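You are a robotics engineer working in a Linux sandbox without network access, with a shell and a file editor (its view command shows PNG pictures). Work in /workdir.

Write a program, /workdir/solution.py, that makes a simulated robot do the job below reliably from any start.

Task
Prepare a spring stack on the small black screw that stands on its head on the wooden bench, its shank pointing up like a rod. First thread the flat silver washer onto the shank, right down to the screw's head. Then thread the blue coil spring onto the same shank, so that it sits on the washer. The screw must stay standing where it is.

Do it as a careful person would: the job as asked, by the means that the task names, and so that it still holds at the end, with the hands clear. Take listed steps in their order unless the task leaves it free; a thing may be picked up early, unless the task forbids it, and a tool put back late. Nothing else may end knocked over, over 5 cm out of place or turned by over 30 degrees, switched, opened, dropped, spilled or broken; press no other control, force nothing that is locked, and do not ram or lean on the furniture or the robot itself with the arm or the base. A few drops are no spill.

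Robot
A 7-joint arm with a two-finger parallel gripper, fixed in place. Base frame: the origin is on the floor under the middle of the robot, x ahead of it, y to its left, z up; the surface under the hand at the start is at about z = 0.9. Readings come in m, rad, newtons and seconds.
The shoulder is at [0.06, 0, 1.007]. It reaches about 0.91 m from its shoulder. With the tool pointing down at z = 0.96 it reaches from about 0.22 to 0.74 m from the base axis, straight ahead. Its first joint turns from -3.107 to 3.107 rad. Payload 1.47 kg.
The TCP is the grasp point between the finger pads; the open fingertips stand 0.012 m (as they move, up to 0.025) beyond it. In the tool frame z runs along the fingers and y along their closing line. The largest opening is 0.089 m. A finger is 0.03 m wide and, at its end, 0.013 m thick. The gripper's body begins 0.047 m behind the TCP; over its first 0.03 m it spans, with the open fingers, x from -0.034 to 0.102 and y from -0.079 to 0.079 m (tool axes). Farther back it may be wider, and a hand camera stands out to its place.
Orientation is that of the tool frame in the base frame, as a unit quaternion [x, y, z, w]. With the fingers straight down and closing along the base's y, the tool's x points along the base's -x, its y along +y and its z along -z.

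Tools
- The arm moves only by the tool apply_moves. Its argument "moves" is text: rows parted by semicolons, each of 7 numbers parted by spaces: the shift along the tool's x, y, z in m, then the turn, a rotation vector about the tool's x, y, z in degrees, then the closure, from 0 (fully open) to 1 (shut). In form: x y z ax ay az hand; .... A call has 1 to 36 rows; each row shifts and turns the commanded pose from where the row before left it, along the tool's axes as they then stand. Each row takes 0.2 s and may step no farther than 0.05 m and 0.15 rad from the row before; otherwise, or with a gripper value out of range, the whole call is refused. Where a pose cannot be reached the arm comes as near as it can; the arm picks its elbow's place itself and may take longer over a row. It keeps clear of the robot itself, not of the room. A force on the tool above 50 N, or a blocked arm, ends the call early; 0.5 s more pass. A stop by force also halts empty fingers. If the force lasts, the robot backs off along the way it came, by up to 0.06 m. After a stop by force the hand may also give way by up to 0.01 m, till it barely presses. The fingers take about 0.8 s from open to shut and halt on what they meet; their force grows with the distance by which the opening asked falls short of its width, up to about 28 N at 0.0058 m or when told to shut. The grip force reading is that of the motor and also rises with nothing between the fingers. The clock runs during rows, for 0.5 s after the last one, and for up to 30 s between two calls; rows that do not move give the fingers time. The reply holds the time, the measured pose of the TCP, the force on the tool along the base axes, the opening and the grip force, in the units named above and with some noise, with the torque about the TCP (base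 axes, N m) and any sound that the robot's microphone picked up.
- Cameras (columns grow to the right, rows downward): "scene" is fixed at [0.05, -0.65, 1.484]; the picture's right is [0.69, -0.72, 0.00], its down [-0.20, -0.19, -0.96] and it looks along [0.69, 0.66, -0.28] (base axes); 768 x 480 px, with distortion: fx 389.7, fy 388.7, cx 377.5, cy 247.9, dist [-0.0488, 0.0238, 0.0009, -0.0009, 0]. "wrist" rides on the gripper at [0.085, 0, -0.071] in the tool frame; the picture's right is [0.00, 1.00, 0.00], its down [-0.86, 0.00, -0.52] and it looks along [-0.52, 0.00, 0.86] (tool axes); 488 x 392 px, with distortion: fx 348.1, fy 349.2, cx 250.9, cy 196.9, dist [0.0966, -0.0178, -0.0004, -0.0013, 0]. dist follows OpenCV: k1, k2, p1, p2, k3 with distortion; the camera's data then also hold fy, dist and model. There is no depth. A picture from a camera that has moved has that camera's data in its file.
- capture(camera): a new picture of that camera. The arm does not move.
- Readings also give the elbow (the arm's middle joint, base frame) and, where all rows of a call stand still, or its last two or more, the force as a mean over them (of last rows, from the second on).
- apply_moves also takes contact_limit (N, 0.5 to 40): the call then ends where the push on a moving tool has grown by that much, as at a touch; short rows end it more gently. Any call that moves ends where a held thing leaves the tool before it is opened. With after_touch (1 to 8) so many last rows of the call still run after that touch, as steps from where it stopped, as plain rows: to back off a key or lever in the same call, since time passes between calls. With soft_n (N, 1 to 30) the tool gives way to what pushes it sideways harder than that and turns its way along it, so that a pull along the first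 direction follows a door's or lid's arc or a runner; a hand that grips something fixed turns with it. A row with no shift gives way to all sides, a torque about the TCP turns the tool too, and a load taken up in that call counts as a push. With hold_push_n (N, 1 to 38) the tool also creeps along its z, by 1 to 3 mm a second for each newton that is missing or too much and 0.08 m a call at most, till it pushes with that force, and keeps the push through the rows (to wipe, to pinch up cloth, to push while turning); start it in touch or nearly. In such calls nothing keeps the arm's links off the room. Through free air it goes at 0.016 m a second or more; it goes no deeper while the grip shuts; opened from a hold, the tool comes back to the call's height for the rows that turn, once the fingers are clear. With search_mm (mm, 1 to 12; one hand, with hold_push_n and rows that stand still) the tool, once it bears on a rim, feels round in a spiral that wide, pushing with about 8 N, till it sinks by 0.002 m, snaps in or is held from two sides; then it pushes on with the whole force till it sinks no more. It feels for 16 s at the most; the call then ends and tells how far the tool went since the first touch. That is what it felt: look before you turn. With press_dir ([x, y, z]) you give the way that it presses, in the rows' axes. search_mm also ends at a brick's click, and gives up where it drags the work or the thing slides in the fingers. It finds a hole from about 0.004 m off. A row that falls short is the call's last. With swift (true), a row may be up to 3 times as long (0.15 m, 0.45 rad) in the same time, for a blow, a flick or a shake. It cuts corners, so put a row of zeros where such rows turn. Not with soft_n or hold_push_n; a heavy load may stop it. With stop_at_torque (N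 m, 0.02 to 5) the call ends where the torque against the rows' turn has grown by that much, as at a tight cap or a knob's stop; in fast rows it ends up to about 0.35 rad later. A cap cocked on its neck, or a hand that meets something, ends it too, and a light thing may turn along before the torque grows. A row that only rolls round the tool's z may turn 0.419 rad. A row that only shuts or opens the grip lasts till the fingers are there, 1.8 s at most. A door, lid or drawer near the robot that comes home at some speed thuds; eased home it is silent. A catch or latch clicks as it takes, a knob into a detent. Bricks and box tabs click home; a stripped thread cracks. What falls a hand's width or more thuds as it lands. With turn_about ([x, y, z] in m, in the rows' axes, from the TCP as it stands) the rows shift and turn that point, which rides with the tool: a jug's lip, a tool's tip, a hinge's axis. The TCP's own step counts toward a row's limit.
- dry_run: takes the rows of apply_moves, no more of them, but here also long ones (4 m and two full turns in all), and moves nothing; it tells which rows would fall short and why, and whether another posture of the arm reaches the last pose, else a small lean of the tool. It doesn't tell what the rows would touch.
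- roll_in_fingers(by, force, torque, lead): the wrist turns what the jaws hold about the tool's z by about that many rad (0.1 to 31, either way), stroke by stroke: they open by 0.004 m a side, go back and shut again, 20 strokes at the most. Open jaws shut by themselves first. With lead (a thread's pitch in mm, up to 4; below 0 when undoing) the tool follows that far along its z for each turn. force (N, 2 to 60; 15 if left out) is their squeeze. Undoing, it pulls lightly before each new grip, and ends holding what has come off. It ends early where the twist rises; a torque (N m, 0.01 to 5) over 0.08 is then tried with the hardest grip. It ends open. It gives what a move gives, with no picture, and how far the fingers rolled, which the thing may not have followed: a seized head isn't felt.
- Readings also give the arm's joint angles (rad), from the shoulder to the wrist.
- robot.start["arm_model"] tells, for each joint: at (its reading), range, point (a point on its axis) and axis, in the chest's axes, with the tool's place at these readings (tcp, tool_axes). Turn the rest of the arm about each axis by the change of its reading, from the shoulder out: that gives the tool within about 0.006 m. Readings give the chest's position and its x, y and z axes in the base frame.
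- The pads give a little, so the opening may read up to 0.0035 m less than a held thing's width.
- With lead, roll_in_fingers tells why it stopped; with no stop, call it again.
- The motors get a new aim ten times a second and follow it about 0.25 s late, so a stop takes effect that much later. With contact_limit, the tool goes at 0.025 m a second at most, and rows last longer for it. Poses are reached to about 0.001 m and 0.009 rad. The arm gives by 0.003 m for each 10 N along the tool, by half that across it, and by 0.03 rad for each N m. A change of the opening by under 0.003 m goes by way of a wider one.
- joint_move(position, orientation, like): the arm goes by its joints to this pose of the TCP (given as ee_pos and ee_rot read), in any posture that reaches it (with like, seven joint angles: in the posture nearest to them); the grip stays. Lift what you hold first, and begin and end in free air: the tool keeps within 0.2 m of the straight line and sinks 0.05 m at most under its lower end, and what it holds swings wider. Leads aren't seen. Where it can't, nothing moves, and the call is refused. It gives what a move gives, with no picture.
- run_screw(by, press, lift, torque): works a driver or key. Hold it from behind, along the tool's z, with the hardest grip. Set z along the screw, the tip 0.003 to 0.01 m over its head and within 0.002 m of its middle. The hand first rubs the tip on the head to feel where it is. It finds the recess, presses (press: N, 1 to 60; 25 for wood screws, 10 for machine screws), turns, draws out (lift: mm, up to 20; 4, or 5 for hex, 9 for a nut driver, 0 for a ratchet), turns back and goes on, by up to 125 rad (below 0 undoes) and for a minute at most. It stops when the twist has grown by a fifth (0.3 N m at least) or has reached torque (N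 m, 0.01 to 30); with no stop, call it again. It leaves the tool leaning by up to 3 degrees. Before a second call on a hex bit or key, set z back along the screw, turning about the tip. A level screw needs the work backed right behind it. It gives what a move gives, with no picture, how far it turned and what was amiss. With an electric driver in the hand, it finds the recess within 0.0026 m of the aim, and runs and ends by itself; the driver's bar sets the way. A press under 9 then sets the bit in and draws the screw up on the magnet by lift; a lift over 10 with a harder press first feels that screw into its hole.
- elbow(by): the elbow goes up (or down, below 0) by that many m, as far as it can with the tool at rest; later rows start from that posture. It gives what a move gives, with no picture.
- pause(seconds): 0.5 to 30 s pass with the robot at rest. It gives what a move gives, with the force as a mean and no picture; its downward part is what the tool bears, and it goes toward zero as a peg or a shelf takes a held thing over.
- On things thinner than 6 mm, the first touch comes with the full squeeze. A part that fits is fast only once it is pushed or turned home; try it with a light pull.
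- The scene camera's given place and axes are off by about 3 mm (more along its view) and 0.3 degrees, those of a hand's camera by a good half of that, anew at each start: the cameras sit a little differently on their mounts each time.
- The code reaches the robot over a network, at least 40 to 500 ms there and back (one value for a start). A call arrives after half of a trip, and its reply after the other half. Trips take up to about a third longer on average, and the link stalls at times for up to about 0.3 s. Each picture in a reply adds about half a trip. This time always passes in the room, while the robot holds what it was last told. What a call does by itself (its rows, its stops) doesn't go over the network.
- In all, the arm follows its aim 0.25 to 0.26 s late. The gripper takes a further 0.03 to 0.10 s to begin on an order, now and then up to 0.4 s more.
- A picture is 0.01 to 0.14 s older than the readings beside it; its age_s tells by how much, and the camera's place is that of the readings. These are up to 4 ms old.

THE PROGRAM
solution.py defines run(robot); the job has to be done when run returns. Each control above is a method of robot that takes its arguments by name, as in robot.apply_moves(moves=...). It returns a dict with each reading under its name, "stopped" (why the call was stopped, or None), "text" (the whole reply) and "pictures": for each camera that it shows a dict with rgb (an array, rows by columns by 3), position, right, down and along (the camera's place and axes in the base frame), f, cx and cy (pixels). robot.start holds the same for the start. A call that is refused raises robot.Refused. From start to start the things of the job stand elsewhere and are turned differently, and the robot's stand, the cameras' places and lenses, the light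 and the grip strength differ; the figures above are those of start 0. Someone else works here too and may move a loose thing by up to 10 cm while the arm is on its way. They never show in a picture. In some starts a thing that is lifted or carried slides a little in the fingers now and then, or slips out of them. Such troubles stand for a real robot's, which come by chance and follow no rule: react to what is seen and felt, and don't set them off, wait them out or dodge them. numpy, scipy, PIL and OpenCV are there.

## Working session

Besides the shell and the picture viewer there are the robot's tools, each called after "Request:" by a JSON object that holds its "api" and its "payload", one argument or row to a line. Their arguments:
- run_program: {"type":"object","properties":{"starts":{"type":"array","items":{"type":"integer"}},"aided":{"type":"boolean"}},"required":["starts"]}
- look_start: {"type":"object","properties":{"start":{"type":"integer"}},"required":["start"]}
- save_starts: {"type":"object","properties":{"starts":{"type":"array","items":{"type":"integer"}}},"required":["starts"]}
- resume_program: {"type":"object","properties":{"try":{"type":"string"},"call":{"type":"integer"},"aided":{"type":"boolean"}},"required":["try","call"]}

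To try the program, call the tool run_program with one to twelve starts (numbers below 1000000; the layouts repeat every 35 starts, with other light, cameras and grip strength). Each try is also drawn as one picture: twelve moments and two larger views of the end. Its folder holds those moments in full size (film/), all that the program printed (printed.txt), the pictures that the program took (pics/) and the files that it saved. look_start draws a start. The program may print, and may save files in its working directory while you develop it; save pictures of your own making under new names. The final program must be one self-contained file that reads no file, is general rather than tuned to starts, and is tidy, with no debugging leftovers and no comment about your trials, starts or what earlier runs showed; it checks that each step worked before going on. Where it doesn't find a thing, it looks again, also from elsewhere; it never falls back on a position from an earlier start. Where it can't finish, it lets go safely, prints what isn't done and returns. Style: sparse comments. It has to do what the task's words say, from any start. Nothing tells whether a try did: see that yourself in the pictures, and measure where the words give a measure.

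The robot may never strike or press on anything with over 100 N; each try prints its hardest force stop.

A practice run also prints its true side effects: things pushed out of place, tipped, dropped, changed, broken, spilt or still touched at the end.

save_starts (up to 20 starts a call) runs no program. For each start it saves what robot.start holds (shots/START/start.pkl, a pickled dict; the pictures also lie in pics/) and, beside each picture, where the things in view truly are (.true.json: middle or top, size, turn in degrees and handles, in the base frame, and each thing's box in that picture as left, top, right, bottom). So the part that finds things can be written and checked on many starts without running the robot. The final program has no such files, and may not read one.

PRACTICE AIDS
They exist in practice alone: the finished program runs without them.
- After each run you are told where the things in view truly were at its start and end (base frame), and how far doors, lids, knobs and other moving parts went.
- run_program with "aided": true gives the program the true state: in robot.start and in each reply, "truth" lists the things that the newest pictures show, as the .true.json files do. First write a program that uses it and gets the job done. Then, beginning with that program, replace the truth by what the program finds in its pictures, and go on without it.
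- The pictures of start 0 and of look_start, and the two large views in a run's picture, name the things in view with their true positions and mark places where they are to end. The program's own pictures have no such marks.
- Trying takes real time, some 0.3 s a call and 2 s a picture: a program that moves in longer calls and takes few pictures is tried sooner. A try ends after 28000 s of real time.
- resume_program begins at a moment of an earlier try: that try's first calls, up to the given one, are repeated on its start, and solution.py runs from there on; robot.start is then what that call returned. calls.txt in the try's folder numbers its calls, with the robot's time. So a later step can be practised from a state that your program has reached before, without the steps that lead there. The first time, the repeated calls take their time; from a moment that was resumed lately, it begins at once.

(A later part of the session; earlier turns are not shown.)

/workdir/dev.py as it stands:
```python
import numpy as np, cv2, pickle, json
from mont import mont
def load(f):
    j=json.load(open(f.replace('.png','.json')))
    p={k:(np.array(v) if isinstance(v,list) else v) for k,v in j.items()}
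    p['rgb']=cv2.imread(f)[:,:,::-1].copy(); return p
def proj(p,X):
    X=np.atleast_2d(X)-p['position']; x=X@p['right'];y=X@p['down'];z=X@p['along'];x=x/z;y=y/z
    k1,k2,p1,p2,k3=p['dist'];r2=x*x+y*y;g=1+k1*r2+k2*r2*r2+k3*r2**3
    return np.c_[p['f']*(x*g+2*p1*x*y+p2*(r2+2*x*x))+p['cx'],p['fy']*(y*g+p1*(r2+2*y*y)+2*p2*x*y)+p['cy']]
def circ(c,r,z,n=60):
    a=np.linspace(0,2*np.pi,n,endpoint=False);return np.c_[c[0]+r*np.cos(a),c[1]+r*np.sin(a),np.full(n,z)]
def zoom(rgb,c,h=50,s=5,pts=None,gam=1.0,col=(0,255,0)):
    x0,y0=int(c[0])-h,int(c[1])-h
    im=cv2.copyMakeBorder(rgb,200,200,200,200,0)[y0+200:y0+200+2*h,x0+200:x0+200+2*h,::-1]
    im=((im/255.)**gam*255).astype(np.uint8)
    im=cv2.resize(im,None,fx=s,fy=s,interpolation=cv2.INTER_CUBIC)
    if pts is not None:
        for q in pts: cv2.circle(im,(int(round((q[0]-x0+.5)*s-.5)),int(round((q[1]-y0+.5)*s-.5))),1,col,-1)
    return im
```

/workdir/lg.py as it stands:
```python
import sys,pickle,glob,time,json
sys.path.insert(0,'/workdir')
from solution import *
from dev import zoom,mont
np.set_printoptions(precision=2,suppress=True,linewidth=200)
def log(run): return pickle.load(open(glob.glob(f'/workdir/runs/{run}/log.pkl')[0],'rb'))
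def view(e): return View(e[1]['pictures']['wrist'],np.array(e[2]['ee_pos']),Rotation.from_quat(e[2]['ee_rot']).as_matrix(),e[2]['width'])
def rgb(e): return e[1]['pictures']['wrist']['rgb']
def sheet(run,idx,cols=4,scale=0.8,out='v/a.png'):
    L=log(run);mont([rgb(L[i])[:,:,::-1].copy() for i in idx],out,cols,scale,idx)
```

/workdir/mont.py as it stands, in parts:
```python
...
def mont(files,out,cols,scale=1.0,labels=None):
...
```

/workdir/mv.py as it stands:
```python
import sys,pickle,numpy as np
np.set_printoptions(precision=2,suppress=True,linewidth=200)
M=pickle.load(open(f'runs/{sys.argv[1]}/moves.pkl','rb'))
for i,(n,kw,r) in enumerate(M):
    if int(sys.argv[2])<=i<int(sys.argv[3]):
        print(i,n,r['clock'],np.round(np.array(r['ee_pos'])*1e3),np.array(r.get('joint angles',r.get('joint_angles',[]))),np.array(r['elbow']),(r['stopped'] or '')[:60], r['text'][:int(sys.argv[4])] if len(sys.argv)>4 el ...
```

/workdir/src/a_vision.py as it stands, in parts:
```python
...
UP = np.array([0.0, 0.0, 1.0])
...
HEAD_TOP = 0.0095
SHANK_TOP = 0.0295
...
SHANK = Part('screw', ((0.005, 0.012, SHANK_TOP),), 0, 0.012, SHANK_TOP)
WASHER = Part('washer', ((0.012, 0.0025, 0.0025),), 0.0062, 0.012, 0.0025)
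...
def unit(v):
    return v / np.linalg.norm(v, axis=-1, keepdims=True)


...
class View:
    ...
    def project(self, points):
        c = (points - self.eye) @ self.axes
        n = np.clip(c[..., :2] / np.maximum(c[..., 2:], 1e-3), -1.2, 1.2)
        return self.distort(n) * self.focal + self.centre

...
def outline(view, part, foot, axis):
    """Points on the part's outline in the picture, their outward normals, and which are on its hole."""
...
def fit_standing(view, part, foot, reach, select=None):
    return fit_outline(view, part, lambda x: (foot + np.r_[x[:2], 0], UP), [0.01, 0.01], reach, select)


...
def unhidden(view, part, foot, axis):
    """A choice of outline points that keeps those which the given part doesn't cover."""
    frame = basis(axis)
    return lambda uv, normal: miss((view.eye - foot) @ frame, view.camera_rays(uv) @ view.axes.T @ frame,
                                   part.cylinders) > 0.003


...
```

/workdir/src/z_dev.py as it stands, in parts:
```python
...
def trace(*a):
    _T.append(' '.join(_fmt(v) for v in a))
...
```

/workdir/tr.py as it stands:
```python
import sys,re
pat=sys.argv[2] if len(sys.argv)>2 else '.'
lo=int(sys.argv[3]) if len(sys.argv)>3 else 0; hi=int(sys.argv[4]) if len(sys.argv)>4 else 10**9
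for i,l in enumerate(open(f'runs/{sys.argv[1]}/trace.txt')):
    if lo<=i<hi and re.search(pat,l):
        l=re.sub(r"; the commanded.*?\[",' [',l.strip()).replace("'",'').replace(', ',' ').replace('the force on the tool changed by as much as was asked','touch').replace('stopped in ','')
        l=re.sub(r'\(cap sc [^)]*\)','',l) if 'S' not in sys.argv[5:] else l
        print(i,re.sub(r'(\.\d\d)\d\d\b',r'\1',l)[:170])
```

```bash
cd /workdir && python tr.py 013_start19 . 3 32 S | sed 's/call //' | cut -c1-175; python mv.py 013_start19 14 24; python tr.py 013_start1 . 58 92 S | sed 's/(washer[^)]*)//;s/call //' | cut -c1-150; python - <<'EOF'
from lg import *
A=log('013_start19');B=log('013_start30');C=log('013_start1')
mont([rgb(e)[:,:,::-1].copy() for e in (A[7],A[8],A[9],A[10],B[8],B[9],B[10],C[22])],'v/a.png',4,.8,list(range(8)))
EOF
```

```text
3 stance 1 0.02 -0.75 -0.44 0.00 0.00
4 pic 3 8 t 16.00 [593.1 76.3 1039.7] (washer [0.636 0.302 0.901] 0) (cap sc [0.594 0.078 0.915] 0) (die sp [0.538 0.093 0.919] 0)
5 located screw [594.7 78.2 900.0] [0.0 0.0 1000.0] 1.00
6 stance 1 0.01 -1.25 -1.09 0.00 0.00
7 pic 4 10 t 19.70 [632.9 299.8 1040.2] (washer [0.636 0.302 0.901] 0) (cap sc [0.594 0.078 0.915] 0) (die sp [0.538 0.093 0.919] 0)
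8 located washer [636.0 302.2 900.0] [0.0 0.0 1000.0] 0.71
9 stance 3 0.80 -3.62 -5.04 0.00 0.00
10 stance 2 0.03 -3.15 -3.62 0.00 0
11 pic 5 13 t 27.90 [635.6 301.9 957.5] (washer [0.636 0.302 0.901] 0) (cap sc [0.594 0.078 0.915] 0) (die sp [0.538 0.093 0.919] 0)
12 pick washer [636.9 300.8 900.0] 0.66
13 pic 6 15 t 30.10 [636.7 300.4 936.8] (washer [0.636 0.302 0.901] 0) (cap sc [0.594 0.078 0.915] 0) (die sp [0.538 0.093 0.919] 0)
14 pick washer [637.1 300.7 900.0] 0.66
15 STOP 17 row 8: touch [637.1 300.6 924.6] [0.7 0.4 0.9] 0.03
16 grasp [638.0 302.0 925.2] 0.02
17 stance 3 0.73 -3.62 -3.15 0.00 0.00
18 pic 7 20 t 38.80 [638.0 302.0 925.2] (washer [0.636 0.301 0.901] 0) (cap sc [0.594 0.078 0.915] 0) (die sp [0.538 0.093 0.919] 0)
19 carry 0.02 78
20 carry 0.05 13
21 carry 0.08 0
22 pic 8 25 t 49.00 [546.9 95.0 962.4] (washer [0.545 0.096 0.939] 5) (cap sc [0.594 0.078 0.915] 0) (die sp [0.54 0.092 0.919] 4)
23 held [-1.3 1.9 25.2] 0.13 0.50
24 screw [593.2 76.0 900.0] 1.00
25 pic 9 27 t 52.50 [594.3 77.7 948.9] (washer [0.593 0.078 0.928] 32) (cap sc [0.605 0.073 0.916] 27) (die sp [0.559 0.099 0.912] 91)
26 held [-2.5 2.1 25.2] 0.47 0.19
27 screw [598.1 73.6 900.0] 0.64
28 off [-0.0 -0.4 32.6]
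29 seat [-0.3 0.3 5.0]
30 pic 10 33 t 69.20 [600.3 75.4 981.1] (washer [0.596 0.077 0.901] 0) (cap sc [0.623 0.063 0.907] 98) (die sp [0.559 0.099 0.912] 91)
31 seated washer [3.4 -0.9 9.5] 0.76
14 apply_moves 46.7 [ 544.   96. 1007.] [ 0.4   0.06 -0.21  1.86  0.01  1.23  0.52] [0.13 0.02 1.3 ]  
15 apply_moves 49.0 [547.  95. 962.] [ 0.4   0.09 -0.21  1.95  0.01  1.09  0.53] [0.14 0.02 1.3 ]  
16 apply_moves 52.5 [594.  78. 949.] [ 0.34  0.26 -0.22  1.78  0.07  1.11  0.44] [0.18 0.03 1.28]  
17 apply_moves 55.5 [600.  74. 958.] [ 0.34  0.27 -0.22  1.74  0.07  1.14  0.43] [0.19 0.03 1.28]  
18 apply_moves 63.0 [600.  75. 930.] [ 0.33  0.29 -0.22  1.79  0.07  1.07  0.43] [0.19 0.03 1.27]  
19 apply_moves 65.5 [600.  75. 930.] [ 0.33  0.29 -0.22  1.79  0.07  1.07  0.42] [0.19 0.03 1.27]  
20 apply_moves 68.4 [600.  75. 978.] [ 0.33  0.25 -0.22  1.7   0.06  1.2   0.43] [0.18 0.03 1.28]  
21 apply_moves 69.2 [600.  75. 981.] [ 0.33  0.25 -0.22  1.69  0.06  1.21  0.44] [0.18 0.03 1.28]  
22 apply_moves 71.1 [ 600.   76. 1030.] [ 0.33  0.24 -0.22  1.57  0.05  1.34  0.44] [0.18 0.03 1.28]  
23 apply_moves 72.0 [ 600.   76. 1040.] [ 0.33  0.24 -0.22  1.54  0.05  1.37  0.44] [0.17 0.03 1.28]  
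58 stance 3 0.00 -2.67 -2.67 0.00 0.00
59 pic 19 61 t 113.50 [510.4 80.3 934.5]  (cap sc [0.66 0.254 0.915] 0) (die sp [0.511 0.081 0.919] 0)
60 carry 0.02 0
61 pic 20 64 t 118.60 [623.2 213.3 956.8]  (cap sc [0.66 0.254 0.915] 0) (die sp [0.623 0.214 0.941] 0)
62 match 0.87
63 screw [659.5 254.0 900.0] 0.41
64 screw [659.5 254.0 900.0] 0.41
65 stance 2 0.00 -2.63 -2.63 0.00 0.00
66 spot 0.00 [615.0 203.2 900.0] -2.63
67 carry 0.02 0
68 STOP 66 row 12: the held thing left the tool [614.3 202.9 937.6] [-0.2 0.3 -0.4] 0.01
69 down [614.9 203.1 903.1]
70 retry spring [614.9 203.1 903.1]
71 pic 21 69 t 128.60 [614.5 202.9 987.6]  (cap sc [0.66 0.254 0.915] 0) (die sp [0.64 0.238 0.919] 0)
72 stance 1 0.00 -2.67 -2.67 0.00 0.00
73 pic 22 73 t 134.00 [640.2 239.4 1039.9]  (cap sc [0.66 0.254 0.915] 0) (die sp [0.64 0.238 0.919] 0)
74 located spring [640.4 239.1 900.0] [0.0 0.0 1000.0] 0.86
75 stance 3 0.00 -2.82 -2.82 0.00 0.00
76 stance 2 0.00 -2.82 -2.82 0.00 0
77 pic 23 76 t 138.00 [640.5 239.8 993.1]  (cap sc [0.66 0.254 0.915] 0) (die sp [0.64 0.238 0.919] 0)
78 pick spring [639.9 238.5 900.0] 0.82
79 pic 24 78 t 140.50 [639.3 238.0 972.8]  (cap sc [0.66 0.254 0.915] 0) (die sp [0.64 0.238 0.919] 0)
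80 pick spring [639.4 238.3 900.0] 0.79
81 grasp [640.2 237.4 933.6] 0.02
82 stance 3 0.00 -2.82 -2.82 0.00 0.00
83 pic 25 81 t 147.10 [640.2 237.4 933.6]  (cap sc [0.66 0.254 0.915] 0) (die sp [0.64 0.238 0.919] 0)
84 carry 0.02 0
85 pic 26 84 t 150.40 [617.1 219.9 954.9]  (cap sc [0.66 0.254 0.915] 0) (die sp [0.617 0.22 0.941] 1)
86 match 0.89
87 screw [660.3 255.2 900.0] 0.68
88 STOP 86 row 6: the held thing left the tool [658.9 254.2 984.7] [-0.2 0.6 -0.4] 0.01
89 pic 27 89 t 159.70 [658.6 254.9 1034.5]  (cap sc [0.66 0.254 0.915] 0) (die sp [0.628 0.195 0.912] 91)
90 seated spring [0.0 0.0 12.0] 0.00
91 retry spring [659.1 253.8 951.1]
```

View /workdir/v/a.png

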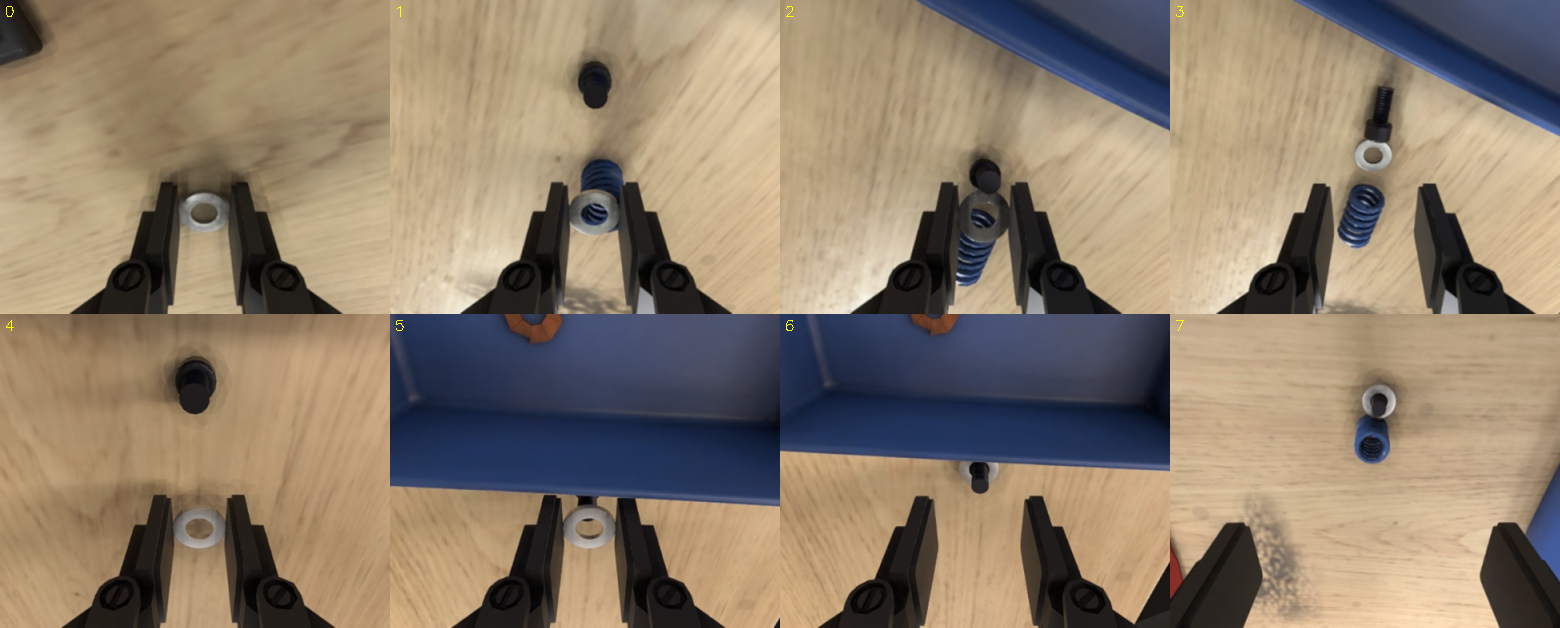

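```bash
cd /workdir && cat > t9.py <<'EOF'
from lg import *
import re
ims=[]
for d in sorted(glob.glob('runs/01[2-9]_*')):
    L=log(d[5:]);scr=None;pic=0
    for l in open(d+'/trace.txt'):
        if l.startswith('  pic'): pic=int(l.split()[1])
        if l.startswith('screw'): scr=np.array(eval(l[6:l.index(']')+1]))/1e3
        if l.startswith('seated washer') and float(l.split()[-1])>.3:
            v=view(L[pic]);base,top=v.project(np.array([scr,scr+SHANK_TOP*UP]))
            f=fit_standing(v,SHANK,scr,.005,lambda uv,n:n@unit(top-base)>-.3)
            g=fit_standing(v,SHANK,scr,.005)
            w=fit_standing(v,WASHER._replace(hole=0),scr+HEAD_TOP*UP,.005,unhidden(v,SHANK,scr,UP))
            print(d[5:],pic,*[((k.foot-scr)@v.tool)[:2]*1e3 for k in (f,g,w)],'%.2f %.2f %.2f'%(f.quality,g.quality,w.quality))
            ims.append(zoom(rgb(L[pic]),(base+top)/2,h=45,s=3,pts=outline(v,SHANK,f.foot,UP)[0][::3]))
L=log('013_start1');v=view(L[20]);p=np.array([.6595,.254,.9]);ims.append(zoom(rgb(L[20]),v.project(p+.015*UP),h=45,s=3,pts=outline(v,SHANK,p,UP)[0][::3]))
mont(ims[-15:],'v/a.png',5,1,list(range(15)))
EOF
python t9.py
```

```text
012_start1 10 [0.23 0.06] [ 1.36 -0.31] [ 1.07 -0.33] 0.83 0.61 1.00
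012_start11 10 [-0.09  0.05] [ 0.5 -0.2] [-0.05 -0.58] 0.83 0.72 0.99
012_start12 22 [0.09 0.05] [0.8 0.1] [-0.09  0.  ] 0.79 0.54 0.95
012_start19 10 [-0.31  0.14] [-0.35  0.13] [-1.65  0.61] 0.78 0.79 0.82
012_start2 10 [ 0.15 -0.22] [ 0.49 -0.18] [-0.21 -0.49] 0.77 0.72 1.00
012_start4 10 [-0.34 -0.11] [0.01 0.02] [-0.81  0.05] 0.65 0.67 0.89
012_start9 15 [0.06 0.08] [0.24 0.05] [-0.37 -0.85] 0.87 0.81 0.76
013_start1 15 [-0.09 -0.27] [ 1.07 -0.23] [ 0.76 -0.25] 0.83 0.61 1.00
013_start15 15 [ 0.12 -0.28] [ 0.55 -0.14] [-0.27  0.33] 0.81 0.70 0.87
013_start19 10 [-2.74 -0.73] [ 3.77 -0.5 ] [ 3.43 -0.31] 0.00 0.39 0.76
013_start3 12 [ 0.39 -0.04] [0.82 0.11] [-0.05  0.18] 0.77 0.65 1.00
013_start30 10 [ 0.15 -0.12] [ 0.5  -0.09] [ 0.53 -0.6 ] 0.81 0.71 0.46
013_start9 24 [ 0.24 -0.05] [ 1.02 -0.42] [ 0.47 -0.58] 0.81 0.70 1.00
```

View /workdir/v/a.png

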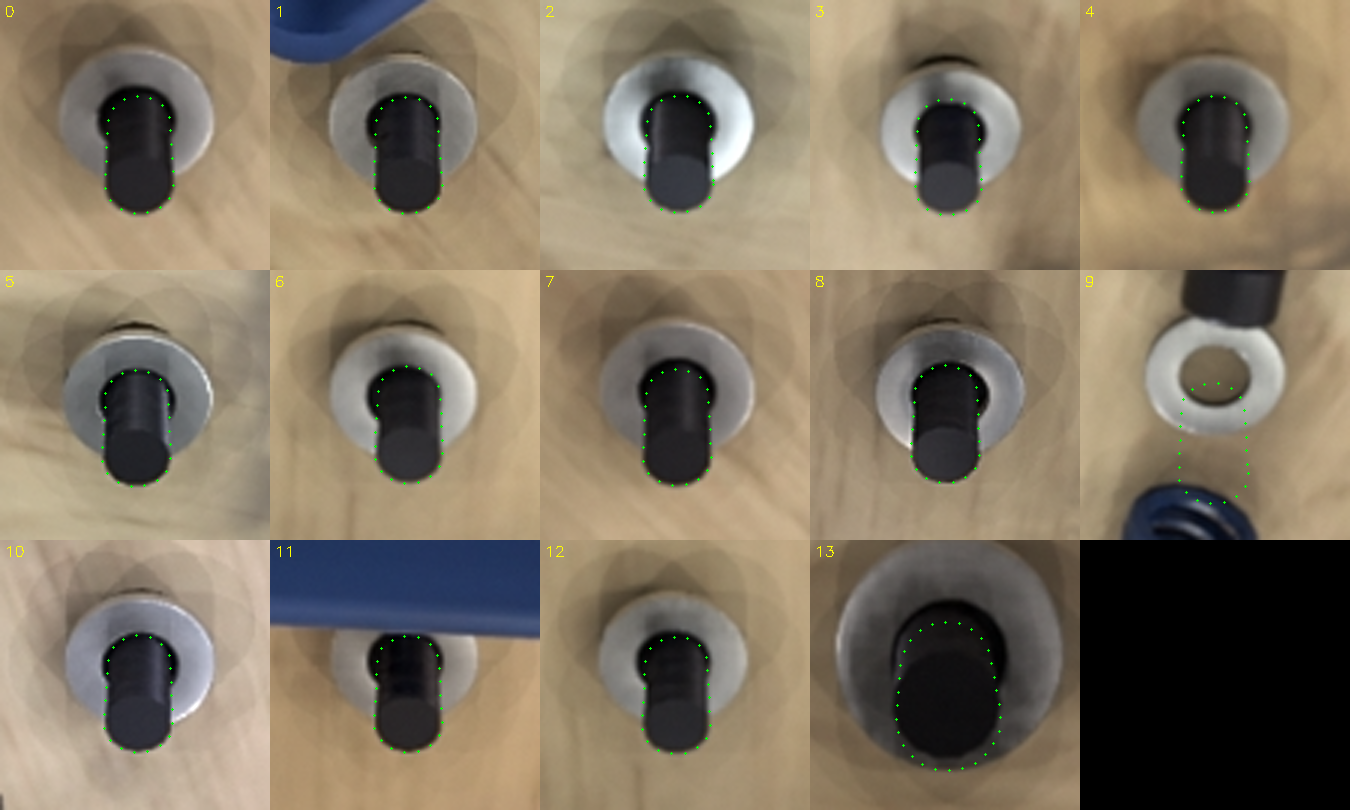

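```bash
cd /workdir && cat src/a_vision.py
```

```text
"""Thread a washer and then a coil spring onto a screw that stands on its head."""
from collections import namedtuple
from itertools import combinations

import cv2
import numpy as np
from scipy import ndimage
from scipy.optimize import least_squares
from scipy.spatial import ConvexHull
from scipy.spatial.transform import Rotation

BENCH = 0.9
UP = np.array([0.0, 0.0, 1.0])
OPEN = 0.089
TIP = 0.025          # fingertips beyond the TCP when the hand is nearly shut
HEAD_TOP = 0.0095
SHANK_TOP = 0.0295

# Outlines are coaxial cylinders (radius, bottom, top), measured from the part's foot.
Part = namedtuple('Part', 'name cylinders hole radius height')
SCREW = Part('screw', ((0.0079, 0.0008, HEAD_TOP), (0.005, HEAD_TOP, SHANK_TOP)), 0, 0.008, SHANK_TOP)
SHANK = Part('screw', ((0.005, 0.012, SHANK_TOP),), 0, 0.012, SHANK_TOP)
WASHER = Part('washer', ((0.012, 0.0025, 0.0025),), 0.0062, 0.012, 0.0025)
SPRING = Part('spring', ((0.0119, 0.0012, 0.0368),), 0, 0.0125, 0.038)

Fit = namedtuple('Fit', 'foot axis quality')


def unit(v):
    return v / np.linalg.norm(v, axis=-1, keepdims=True)


def turn(vector):
    return cv2.Rodrigues(np.asarray(vector, float))[0]


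def heading(angle):
    return np.array([np.cos(angle), np.sin(angle), 0.0])


def on_bench(xy, height=0.0):
    return np.array([xy[0], xy[1], BENCH + height])


def apart(a, b):
    return float(np.hypot(a[0] - b[0], a[1] - b[1]))


def ring(radius, z, count):
    a = np.arange(count) * 2 * np.pi / count
    return np.c_[radius * np.cos(a), radius * np.sin(a), np.full(count, z)]


def basis(axis):
    side = unit(np.cross(axis, np.eye(3)[np.argmin(np.abs(axis))]))
    return np.c_[side, np.cross(axis, side), axis]


def miss(eye, rays, cylinders):
    """By how much rays pass outside cylinders that stand on the origin (below 0: inside)."""
    slope = rays[..., :2] / rays[..., 2:]
    gaps = []
    for radius, bottom, top in cylinders:
        q = eye[..., :2] + (bottom - eye[..., 2:]) * slope
        t = np.clip(-(q * slope).sum(-1) / ((slope * slope).sum(-1) + 1e-12), 0, top - bottom)
        gaps.append(np.linalg.norm(q + t[..., None] * slope, axis=-1) - radius)
    return np.min(gaps, axis=0)


def sample(image, uv):
    return ndimage.map_coordinates(image, [uv[..., 1], uv[..., 0]], order=1, mode='nearest')


def resample(polygon, count):
    closed = np.r_[polygon, polygon[:1]]
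    length = np.r_[0, np.cumsum(np.linalg.norm(np.diff(closed, axis=0), axis=1))]
    at = np.linspace(0, length[-1], count, endpoint=False)
    return np.c_[np.interp(at, length, closed[:, 0]), np.interp(at, length, closed[:, 1])]


def small_holes(mask):
    labels, _ = ndimage.label(~mask)
    return ~mask & (np.bincount(labels.ravel()) < 0.03 * mask.size)[labels] & ndimage.binary_fill_holes(mask)


class View:
    """A wrist picture with its camera and its colour cues, taken relative to the wood."""

    def __init__(self, picture, tcp, tool, width):
        self.tcp, self.tool = tcp, tool
        self.eye = np.array(picture['position'], float)
        self.axes = Rotation.from_matrix(np.c_[picture['right'], picture['down'], picture['along']]).as_matrix()
        self.focal = np.array([picture['f'], picture.get('fy', picture['f'])])
        self.centre = np.array([picture['cx'], picture['cy']])
        self.dist = np.array(picture.get('dist', np.zeros(5)), float)

        rgb = cv2.GaussianBlur(np.asarray(picture['rgb'], np.float32), (0, 0), 0.6)
        self.size = np.array(rgb.shape[1::-1])
        red, green, blue = rgb.transpose(2, 0, 1)
        level = rgb.max(axis=2)
        tint = np.log((blue + 12) / (red + 12))
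        leaf = np.log((green + 12) / (red + 12))
        wood = (level > 0.75 * np.percentile(level, 90)) & (tint < -0.08) & (tint > -0.9) & (leaf > -0.45)
        if wood.sum() < 500:
            wood = level >= np.median(level)
        self.level = level / max(np.median(level[wood]), 1.0)
        self.tint = tint - np.median(tint[wood])
        self.leaf = leaf - np.median(leaf[wood])
        self.blue = np.maximum(np.clip((self.tint - 0.55) / 0.4, 0, 1), small_holes(self.tint > 0.75))
        self.dark = np.clip(np.log(0.8 / (self.level + 0.01)) / 1.1, 0, 1) * (1 - self.blue)
        self.clear = self.beside_fingers(width)
        self.clutter = self.things()

    def distort(self, n):
        k1, k2, p1, p2, k3 = self.dist
        x, y = n[..., 0], n[..., 1]
        r2 = x * x + y * y
        gain = 1 + r2 * (k1 + r2 * (k2 + r2 * k3))
        return np.stack([x * gain + 2 * p1 * x * y + p2 * (r2 + 2 * x * x),
                         y * gain + p1 * (r2 + 2 * y * y) + 2 * p2 * x * y], axis=-1)

    def project(self, points):
        c = (points - self.eye) @ self.axes
        n = np.clip(c[..., :2] / np.maximum(c[..., 2:], 1e-3), -1.2, 1.2)
        return self.distort(n) * self.focal + self.centre

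    def camera_rays(self, uv):
        seen = (uv - self.centre) / self.focal
        n = seen.copy()
        for _ in range(8):
            n += seen - self.distort(n)
        return np.concatenate([n, np.ones_like(n[..., :1])], axis=-1)

    def at_height(self, uv, z):
        rays = self.camera_rays(uv) @ self.axes.T
        return self.eye + rays * (z - self.eye[2]) / np.minimum(rays[..., 2:], -1e-3)

    def scale(self, point):
        return self.focal[0] / max((point - self.eye) @ self.axes[:, 2], 0.02)

    def inside(self, uv):
        return ((uv > 2) & (uv < self.size - 3)).all(axis=-1)

    def shows(self, uv):
        return self.inside(uv) & (sample(self.clear, uv) > 0.5)

    def beside_fingers(self, width):
        clear = np.ones(self.level.shape, np.float32)
        tip = TIP - 0.013 * (width / OPEN) ** 3
        for side in (-1, 1):
            corners = [(x, side * (width / 2 + y), tip + z) for x in (-0.016, 0.017)
                       for y, z in ((-0.001, 0.001), (0.008, 0.001), (-0.001, -0.07), (0.027, -0.07))]
            uv = self.project(self.tcp + np.array(corners) @ self.tool.T)
            cv2.fillConvexPoly(clear, cv2.convexHull(uv.astype(np.int32)), 0)
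        return clear

    def cue(self, part):
        """An image in which the part stands out by about 1 from the wood."""
        if part.name == 'screw':
            return -self.level / 0.6
        if part.name == 'spring':
            return np.minimum(self.tint, 1.1)
        return self.tint / 0.28

    def things(self):
        """Mask of whatever is plainly not bench: strong colours and small dark things."""
        dark = (self.level < 0.33) & (self.clear > 0.5)
        labels, _ = ndimage.label(dark)
        small = np.bincount(labels.ravel()) < 0.03 * dark.size
        coloured = (self.tint > 0.7) | (self.leaf > 0.4) | (self.leaf < -0.45)
        mask = cv2.morphologyEx((coloured | (dark & small[labels])).astype(np.uint8),
                                cv2.MORPH_CLOSE, np.ones((7, 7), np.uint8))
        return ndimage.binary_dilation(ndimage.binary_fill_holes(mask), iterations=2)


def outline(view, part, foot, axis):
    """Points on the part's outline in the picture, their outward normals, and which are on its hole."""
    frame = basis(axis)
    rims = [(c, 1) for c in part.cylinders]
    if part.hole:
        rims.append(((part.hole, part.height, part.height), -1))
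    found = []
    for (radius, bottom, top), sign in rims:
        corners = view.project(foot + np.r_[ring(radius, bottom, 48), ring(radius, top, 48)] @ frame.T)
        hull = cv2.convexHull(corners.astype(np.float32))[:, 0].astype(float)
        uv = resample(hull, int(np.clip(cv2.arcLength(hull.astype(np.float32), True) / 1.5, 16, 200)))
        tangent = np.roll(uv, -1, axis=0) - np.roll(uv, 1, axis=0)
        normal = unit(np.c_[tangent[:, 1], -tangent[:, 0]] + 1e-9)
        normal *= np.sign(((uv - uv.mean(axis=0)) * normal).sum())
        rays = view.camera_rays(uv + 1.5 * normal) @ view.axes.T @ frame
        keep = (sign < 0) | (miss((view.eye - foot) @ frame, rays, part.cylinders) > 0.6 / view.scale(foot))
        found.append((uv[keep], sign * normal[keep], np.full(keep.sum(), sign < 0)))
    return [np.concatenate(column) for column in zip(*found)]


def find_edges(view, part, uv, normal, reach):
    """The strongest step of the part's cue along each normal, and whether it is a sound one."""
    t = np.arange(-reach - 3, reach + 3.01, 0.25)
    line = uv[:, None] + t[None, :, None] * normal[:, None]
    slope = -4 * ndimage.gaussian_filter1d(sample(view.cue(part), line), 2.5, axis=1, order=1)
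    best = (slope * (1 - 0.3 * (t / reach) ** 2))[:, 12:-12].argmax(axis=1) + 12
    row = np.arange(len(uv))
    for _ in range(3):
        best += np.sign(slope[row, best + 1] - slope[row, best - 1]).astype(int) * (
            np.maximum(slope[row, best + 1], slope[row, best - 1]) > slope[row, best])
    a, b, c = (slope[row, best + k] for k in (-1, 0, 1))
    shift = t[best] + 0.125 * np.clip((a - c) / np.minimum(a - 2 * b + c, -1e-9), -1, 1)
    edge = uv + shift[:, None] * normal
    sound = (b > 0.09) & view.inside(edge)
    if part.name == 'washer':
        sound &= np.minimum(sample(view.level, edge + 2 * normal), sample(view.level, edge - 2 * normal)) > 0.3
    if part.name == 'spring':
        sound &= sample(view.tint, edge - 2 * normal) > 0.6
    return edge, sound


def edge_errors(view, part, foot, axis, rays, in_hole):
    frame = basis(axis)
    gaps = miss((view.eye - foot) @ frame, rays @ view.axes.T @ frame, part.cylinders)
    return np.where(in_hole, part.hole - part.radius - gaps, gaps) * view.scale(foot)


def fit_outline(view, part, place, spread, reach, select=None):
    """Fit the part's outline to the edges in a view.

    place(x) gives its foot and axis for the unknowns x, which start at 0 and have the given spread.
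    """
    spread = np.r_[spread, 0.3]          # the last unknown is the swelling of the outline by blur
    x = np.zeros(len(spread))
    tolerance = 1.3 if part.name == 'spring' else 0.8
    for share in (1, 0.5, 0, 0):
        foot, axis = place(x * spread)
        uv, normal, in_hole = outline(view, part, foot, axis)
        keep = select(uv, normal) if select else np.ones(len(uv), bool)
        edge, sound = find_edges(view, part, uv[keep], normal[keep], max(2.0, share * reach * view.scale(foot)))
        if sound.sum() < 12:
            return Fit(foot, axis, 0.0)
        rays, in_hole = view.camera_rays(edge[sound]), in_hole[keep][sound]

        def errors(x):
            return edge_errors(view, part, *place(x * spread), rays, in_hole) - x[-1] * spread[-1]

        x = least_squares(lambda x: np.r_[errors(x), 0.4 * x], x, loss='cauchy',
                          f_scale=tolerance * (0.6 + 1.5 * share), max_nfev=20).x
    return Fit(*place(x * spread), np.sum(np.abs(errors(x)) < tolerance) / keep.sum())


def fit_standing(view, part, foot, reach, select=None):
    return fit_outline(view, part, lambda x: (foot + np.r_[x[:2], 0], UP), [0.01, 0.01], reach, select)


def score_solid(view, part, feet):
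    image = view.dark if part.name == 'screw' else view.blue
    heights = [(r, z) for r, bottom, top in part.cylinders for z in np.linspace(bottom, top, 3)]
    inner = view.project(feet[:, None] + np.vstack([ring(r - 0.002, z, 5) for r, z in heights]))
    around = np.vstack([ring(r + 0.0035, z, 12) for r, z in heights])
    eye = (view.eye - feet)[:, None]
    outside = miss(eye, around - eye, part.cylinders) > 0.002
    outer = view.project(feet[:, None] + around)
    within = (sample(image, inner) * view.shows(inner)).mean(axis=1)
    without = np.where(view.shows(outer), sample(image, outer), 0.7)
    return within - (without * outside).sum(axis=1) / np.maximum(outside.sum(axis=1), 1)


def score_ring(view, part, feet):
    uv = [view.project(feet[:, None] + ring(r, part.height, 12)) for r in (0.003, 0.009, 0.0152)]
    hole, face, around = (sample(view.cue(part), points) for points in uv)
    level = sample(view.level, uv[1])
    step = np.clip(np.minimum(face - hole, face - around), -0.5, 0.8)
    plain = (face.max(axis=1) < 2.6) & (level.min(axis=1) > 0.35) & view.shows(uv[1]).all(axis=1)
    return (step.mean(axis=1) / 0.8 - 0.5 * face.std(axis=1)) * plain


def detect(view, part):
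    """Fits at the places in reach where the part seems to rest on the bench."""
    stride = int(np.clip(0.0016 * view.focal[0] / (view.eye[2] - BENCH), 1, 4))
    uv = np.mgrid[0:view.size[0]:stride, 0:view.size[1]:stride].reshape(2, -1).T
    column, row = uv.T
    window = int(0.06 * view.focal[0] / (view.eye[2] - BENCH)) | 1
    if part.name == 'washer':
        cue = np.clip(view.cue(part), -1, 2)
        local = cv2.blur(cue, (window // 3 | 1,) * 2) - cv2.blur(cue, (window,) * 2)
        likely = (local > 0.1) & (view.blue < 0.5) & (view.level > 0.3)
    else:
        image = view.dark if part.name == 'screw' else view.blue
        likely = (image > 0.6) & (cv2.blur(image, (window, window)) < 0.65)
    uv = uv[likely[row, column] & (view.clear[row, column] > 0.5)].astype(float)
    feet = view.at_height(uv, BENCH + (part.height if part.hole else part.height / 2))
    feet[:, 2] = BENCH
    feet = feet[np.hypot(feet[:, 0], feet[:, 1]) < 0.9]
    if not len(feet):
        return []
    scores = (score_ring if part.hole else score_solid)(view, part, feet)
    found = []
    for _ in range(3):
        best = scores.argmax()
        if scores[best] < (0.2 if part.hole else 0.45):
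            break
        fit = fit_standing(view, part, feet[best], 0.003)
        if fit.quality > 0.6:
            found.append(fit)
        scores[np.linalg.norm(feet - feet[best], axis=1) < 0.02] = -1
    return found


def gaps_across(view, foot, axis, rays):
    """By how much rays pass outside the spring's outline, measured in the picture."""
    rims = view.project(foot + np.r_[ring(SPRING.radius, 0, 24), ring(SPRING.radius, SPRING.height, 24)] @ basis(axis).T)
    sides = ConvexHull(rims).equations
    return (rays @ sides[:, :2].T + sides[:, 2]).max(axis=1) / view.scale(foot + axis * SPRING.height / 2)


def detect_lying(view):
    """Fits of a spring on its side to blue patches, with the spot under its middle as their foot."""
    mask = cv2.morphologyEx((view.tint > 0.6).astype(np.uint8), cv2.MORPH_CLOSE, np.ones((5, 5), np.uint8))
    found = []
    for contour in cv2.findContours(mask, cv2.RETR_EXTERNAL, cv2.CHAIN_APPROX_NONE)[0]:
        hull = cv2.convexHull(contour)[:, 0].astype(float)
        middle = view.at_height(hull.mean(axis=0), BENCH + SPRING.radius)
        area = cv2.contourArea(cv2.convexHull(contour)) / view.scale(middle) ** 2
        if not 0.0005 < area < 0.002 or not view.shows(hull).all():
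            continue
        rays = resample(hull, 60)

        def errors(x, lying):
            """In millimetres; the unknowns are the middle's shift, the bearing and the outline's swelling."""
            axis = heading(x[2]) if lying else UP
            centre = on_bench(middle[:2] + 0.01 * x[:2], SPRING.radius if lying else SPRING.height / 2)
            return 1000 * gaps_across(view, centre - axis * SPRING.height / 2, axis, rays) - x[3]

        standing, *lying = (least_squares(lambda x: np.r_[errors(x, k >= 0), 2 * (x[3] + 0.5)], [0, 0, k, 0], max_nfev=15)
                            for k in (-1, 0, 1, 2))
        best = min(lying, key=lambda result: result.cost)
        close = np.mean(np.abs(best.fun) < 1.5)
        quality = 0.8 + 0.2 * close if close > 0.6 and best.cost < 0.3 * standing.cost else 0.5 * close
        found.append(Fit(on_bench(middle[:2] + 0.01 * best.x[:2]), heading(best.x[2]), quality))
    return [fit for fit in found if fit.quality > 0.15 and np.hypot(*fit.foot[:2]) < 0.9]


def distinct(fits):
    """The fits, without those that lie on an earlier one."""
    kept = []
    for fit in fits:
        if all(apart(fit.foot, other.foot) > 0.022 for other in kept):
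            kept.append(fit)
    return kept


def best_first(fits):
    return sorted(fits, key=lambda fit: -fit.quality)


def find(view, part):
    return distinct(best_first(detect(view, part) + (detect_lying(view) if part is SPRING else [])))


def unhidden(view, part, foot, axis):
    """A choice of outline points that keeps those which the given part doesn't cover."""
    frame = basis(axis)
    return lambda uv, normal: miss((view.eye - foot) @ frame, view.camera_rays(uv) @ view.axes.T @ frame,
                                   part.cylinders) > 0.003


def fit_held_washer(view, grip):
    """Where the held washer sits, in the tool's frame. It can slide and tilt, but its depth there is known."""
    def place(x):
        return view.tcp + view.tool @ (grip.foot + x[:3] + [slide, 0, 0]), view.tool @ turn([0, x[3], 0]) @ grip.axis

    fits = []
    for slide in (0, -0.005, 0.005):
        fits.append(fit_outline(view, WASHER, place, [0.004, 0.002, 0.003, 0.15], 0.003))
        if fits[-1].quality > 0.6:
            break
    fit = max(fits, key=lambda fit: fit.quality)
    eye, foot = (np.array([view.eye, fit.foot]) - view.tcp) @ view.tool
    return Fit(eye + (foot - eye) * (grip.foot[2] - eye[2]) / (foot[2] - eye[2]), fit.axis @ view.tool, fit.quality)


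def has_shifted(before, after, grip):
    """Whether the edges of the held spring's upper end stand elsewhere in one picture than in the other."""
    middle = before.project(before.tcp + before.tool @ (grip.foot + SPRING.height * grip.axis))
    column, row = np.rint(middle).astype(int)
    patches = []
    for view, play in ((after, 3), (before, 0)):
        slope = ndimage.gaussian_gradient_magnitude(np.log(view.level + 0.05), 0.7)
        edges = slope / (slope + 0.05)
        edges -= cv2.GaussianBlur(edges, (0, 0), 5)
        patches.append(edges[row - 38 - play:row + 38 + play, column - 28 - play:column + 28 + play])
    trace('match', cv2.matchTemplate(*patches, cv2.TM_CCOEFF_NORMED).max())
    return cv2.matchTemplate(*patches, cv2.TM_CCOEFF_NORMED).max() < 0.3
```

```bash
cd /workdir && cat src/b_arm.py && cat src/z_dev.py && cat build.py
```

```text
SHOULDER = np.array([0.06, 0.0, 1.007])
SLACK = 0.004        # kept from the arm's full stretch
FOLDED = 0.27        # least distance from the shoulder to the wrist


def frame(yaw, lean=0.0):
    """Tool axes with the fingers down; a lean tips them away from the camera's side."""
    return turn([0, 0, yaw]) @ turn([0, -lean, 0]) @ np.diag([-1.0, 1.0, -1.0])


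def azimuth(point):
    return np.arctan2(point[1] - SHOULDER[1], point[0] - SHOULDER[0])


def twist(point, yaw):
    """The hand's yaw relative to the arm, between -2 pi and 0, where the wrist's stops lie."""
    return -((azimuth(point) - yaw) % (2 * np.pi))


def rotation_between(a, b):
    return Rotation.from_matrix(a.T @ b).as_rotvec()


class Arm:
    """Moves the tool to poses of the base frame, keeping track of the pose that it is aiming at."""

    def __init__(self, robot):
        self.robot = robot
        model = robot.start['arm_model']
        joints = np.array(model['point'])
        self.span = np.linalg.norm(joints[3] - joints[1]) + np.linalg.norm(joints[5] - joints[3])
        hand = np.array(model['tool_axes']) @ (model['tcp'] - joints[5])
        self.hand_length, self.hand_offset = hand[2], np.hypot(hand[0], hand[1])
        self.read(robot.start)
        self.aim, self.aim_tool = self.tcp, self.tool
        self.yaw, self.lean, self.opening = 0.0, 0.0, OPEN

    def read(self, reply):
        self.tcp = np.array(reply['ee_pos'], float)
        self.tool = Rotation.from_quat(reply['ee_rot']).as_matrix()
        self.width, self.squeeze = reply['width'], reply['grasp_force']
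        self.elbow_height, self.swivel = reply['elbow'][2], reply['joint angles'][2]

    def stretch(self, position, yaw, lean):
        """The distance from the shoulder to the wrist in a pose."""
        x, y, z = (position - SHOULDER) @ frame(yaw, lean)
        return np.hypot(np.hypot(x, y) - self.hand_offset, z - self.hand_length)

    def reaches(self, position, yaw, lean):
        return FOLDED < self.stretch(position, yaw, lean) < self.span - SLACK

    def within_reach(self, position, yaw, lean=0.0):
        """The position, drawn toward the base as far as it has to be."""
        position = np.array(position, float)
        while self.stretch(position, yaw, lean) > self.span - SLACK and apart(position, SHOULDER) > 0.3:
            position -= 0.001 * heading(azimuth(position))
        return position

    def jump(self, position, yaw):
        """Go to a pose by the joints, so that the elbow ends up on top."""
        posture = [azimuth(position), -0.1, 0, 1.4, 0, 1.5, -twist(position, yaw) - np.pi]
        orientation = Rotation.from_matrix(frame(yaw)).as_quat()
        self.read(self.robot.joint_move(position=list(position), orientation=list(orientation), like=posture))
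        self.aim, self.aim_tool, self.yaw, self.lean = self.tcp, self.tool, yaw, 0.0

    def row(self, shift=(0, 0, 0), rotation=(0, 0, 0)):
        closure = np.clip(1 - self.opening / OPEN, 0, 1)
        return ' '.join('%.5f' % v for v in (*shift, *np.degrees(rotation), closure))

    def send(self, rows, **options):
        """Run rows, then let the readings correct the aim. True if nothing stopped them and the tool kept up."""
        for first in range(0, len(rows), 36):
            reply = self.robot.apply_moves(moves='; '.join(rows[first:first + 36]), **options)
            if reply['stopped']:
                break
        self.read(reply)
        if self.elbow_height < SHOULDER[2] + 0.09:
            trace('ELBOW', self.elbow_height)
            self.read(self.robot.elbow(by=0.15))
        offset, rotation = self.tcp - self.aim, rotation_between(self.aim_tool, self.tool)
        lost = np.linalg.norm(offset[:2]) > 0.003 or np.linalg.norm(rotation) > 0.03
        gain = 1.0 if lost else 0.25
        self.aim = self.aim + offset * [gain, gain, 1.0 if reply['stopped'] or abs(offset[2]) > 0.002 else gain]
        self.aim_tool = self.aim_tool @ turn(gain * rotation)
        if lost:
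            self.yaw = np.arctan2(-self.tool[0, 1], self.tool[1, 1])
            self.lean = np.arctan2(self.tool[:, 2] @ heading(self.yaw), -self.tool[2, 2])
        return not reply['stopped'] and np.linalg.norm(offset[:2]) < 0.006

    def path(self, start, goal, yaw, lean, step):
        """Poses along a straight line, turning the wrist the way round that keeps it off its stops."""
        first = np.array([*start, twist(start, self.yaw), self.lean])
        last = np.array([*goal, twist(goal, yaw), lean])
        swing = np.abs(last - first)[3:].sum() + 1.3 * abs(azimuth(goal) - azimuth(start))
        count = int(max(np.linalg.norm(goal - start) / step, swing / 0.11)) + 1
        poses = [(pose[:3], azimuth(pose) + pose[3], pose[4]) for pose in np.linspace(first, last, count + 1)[1:]]
        if swing > 0.3:
            poses[:-1] = [(self.within_reach(*pose), *pose[1:]) for pose in poses[:-1]]
        return poses

    def move(self, position, yaw=None, lean=None, step=0.035, **options):
        rows = []
        for point, self.yaw, self.lean in self.path(self.aim, np.array(position), self.yaw if yaw is None else yaw,
                                                    self.lean if lean is None else lean, step):
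            tool = frame(self.yaw, self.lean)
            rows.append(self.row((point - self.aim) @ self.aim_tool, rotation_between(self.aim_tool, tool)))
            self.aim, self.aim_tool = point, tool
        return self.send(rows, **options)

    def lower(self, z, step=0.001):
        """Go straight down to a height. False if a touch came first."""
        return self.move([self.aim[0], self.aim[1], z], step=step, contact_limit=2)

    def rise(self, z, step=0.02):
        """Go up to a height, straight at first and then inward if the reach demands it."""
        for level in (min(z, self.aim[2] + 0.05), z):
            if level > self.aim[2] + 0.002:
                goal = self.within_reach([self.aim[0], self.aim[1], level], self.yaw, self.lean)
                if not self.move(goal, step=step):
                    return False
        return True

    def grip(self, opening, steps=1, rest=2, **options):
        rows = []
        for self.opening in np.linspace(self.opening, opening, steps + 1)[1:]:
            rows.append(self.row())
        return self.send(rows + [self.row()] * rest, **options)
import pickle as _pk
_T = []
def _fmt(v):
    if isinstance(v, np.ndarray): return str(np.round(v * 1e3, 1).tolist())
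    if isinstance(v, (float, np.floating)): return '%.4f' % v
    return str(v)
def trace(*a):
    _T.append(' '.join(_fmt(v) for v in a))
class _Spy:
    def __init__(s, r): s.r = r; s.start = r.start; s.Refused = r.Refused; s.log = []; s.last = r.start; s.n = 0; s.pics = 0; s.moves = []
    def __getattr__(s, name):
        def f(**kw):
            rep = getattr(s.r, name)(**kw); s.n += 1
            if name == 'capture':
                s.log.append((len(_T), rep, s.last)); trace('  pic', len(s.log) - 1, 'call', s.n, 't', s.last['clock'], np.array(s.last['ee_pos']),
                    *[(t['name'][:6], t['centre'], t['tilt']) for t in rep.get('truth', []) if t['name'] in ('washer', 'cap screw', 'die spring') and len(s.log) > 3])
            else:
                s.last = {k: v for k, v in rep.items() if k != 'pictures'}; s.moves.append((name, kw, s.last))
                if rep['stopped']: trace('  STOP call', s.n, rep['stopped'][:90], np.array(rep['ee_pos']), rep['force'], rep['width'])
            return rep
        return f
_run = run
def run(robot):
    spy = _Spy(robot)
    try:
        _run(spy)
    finally:
        open('trace.txt', 'w').write('\n'.join(_T) + '\n')
        _pk.dump(spy.log, open('log.pkl', 'wb')); _pk.dump(spy.moves, open('moves.pkl', 'wb'))
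        print('t', spy.last['clock'], 'retries', sum(t.startswith('retry') for t in _T))
import sys,re
parts=[open(f'src/{n}.py').read().rstrip('\n') for n in ('a_vision','b_arm','c_job')]
s='\n\n\n'.join(parts)+'\n'
if 'final' in sys.argv:
    s=''.join(l for l in s.splitlines(True) if not l.strip().startswith('trace('))
else:
    s+='\n\n'+open('src/z_dev.py').read()
open('solution.py','w').write(s)
```

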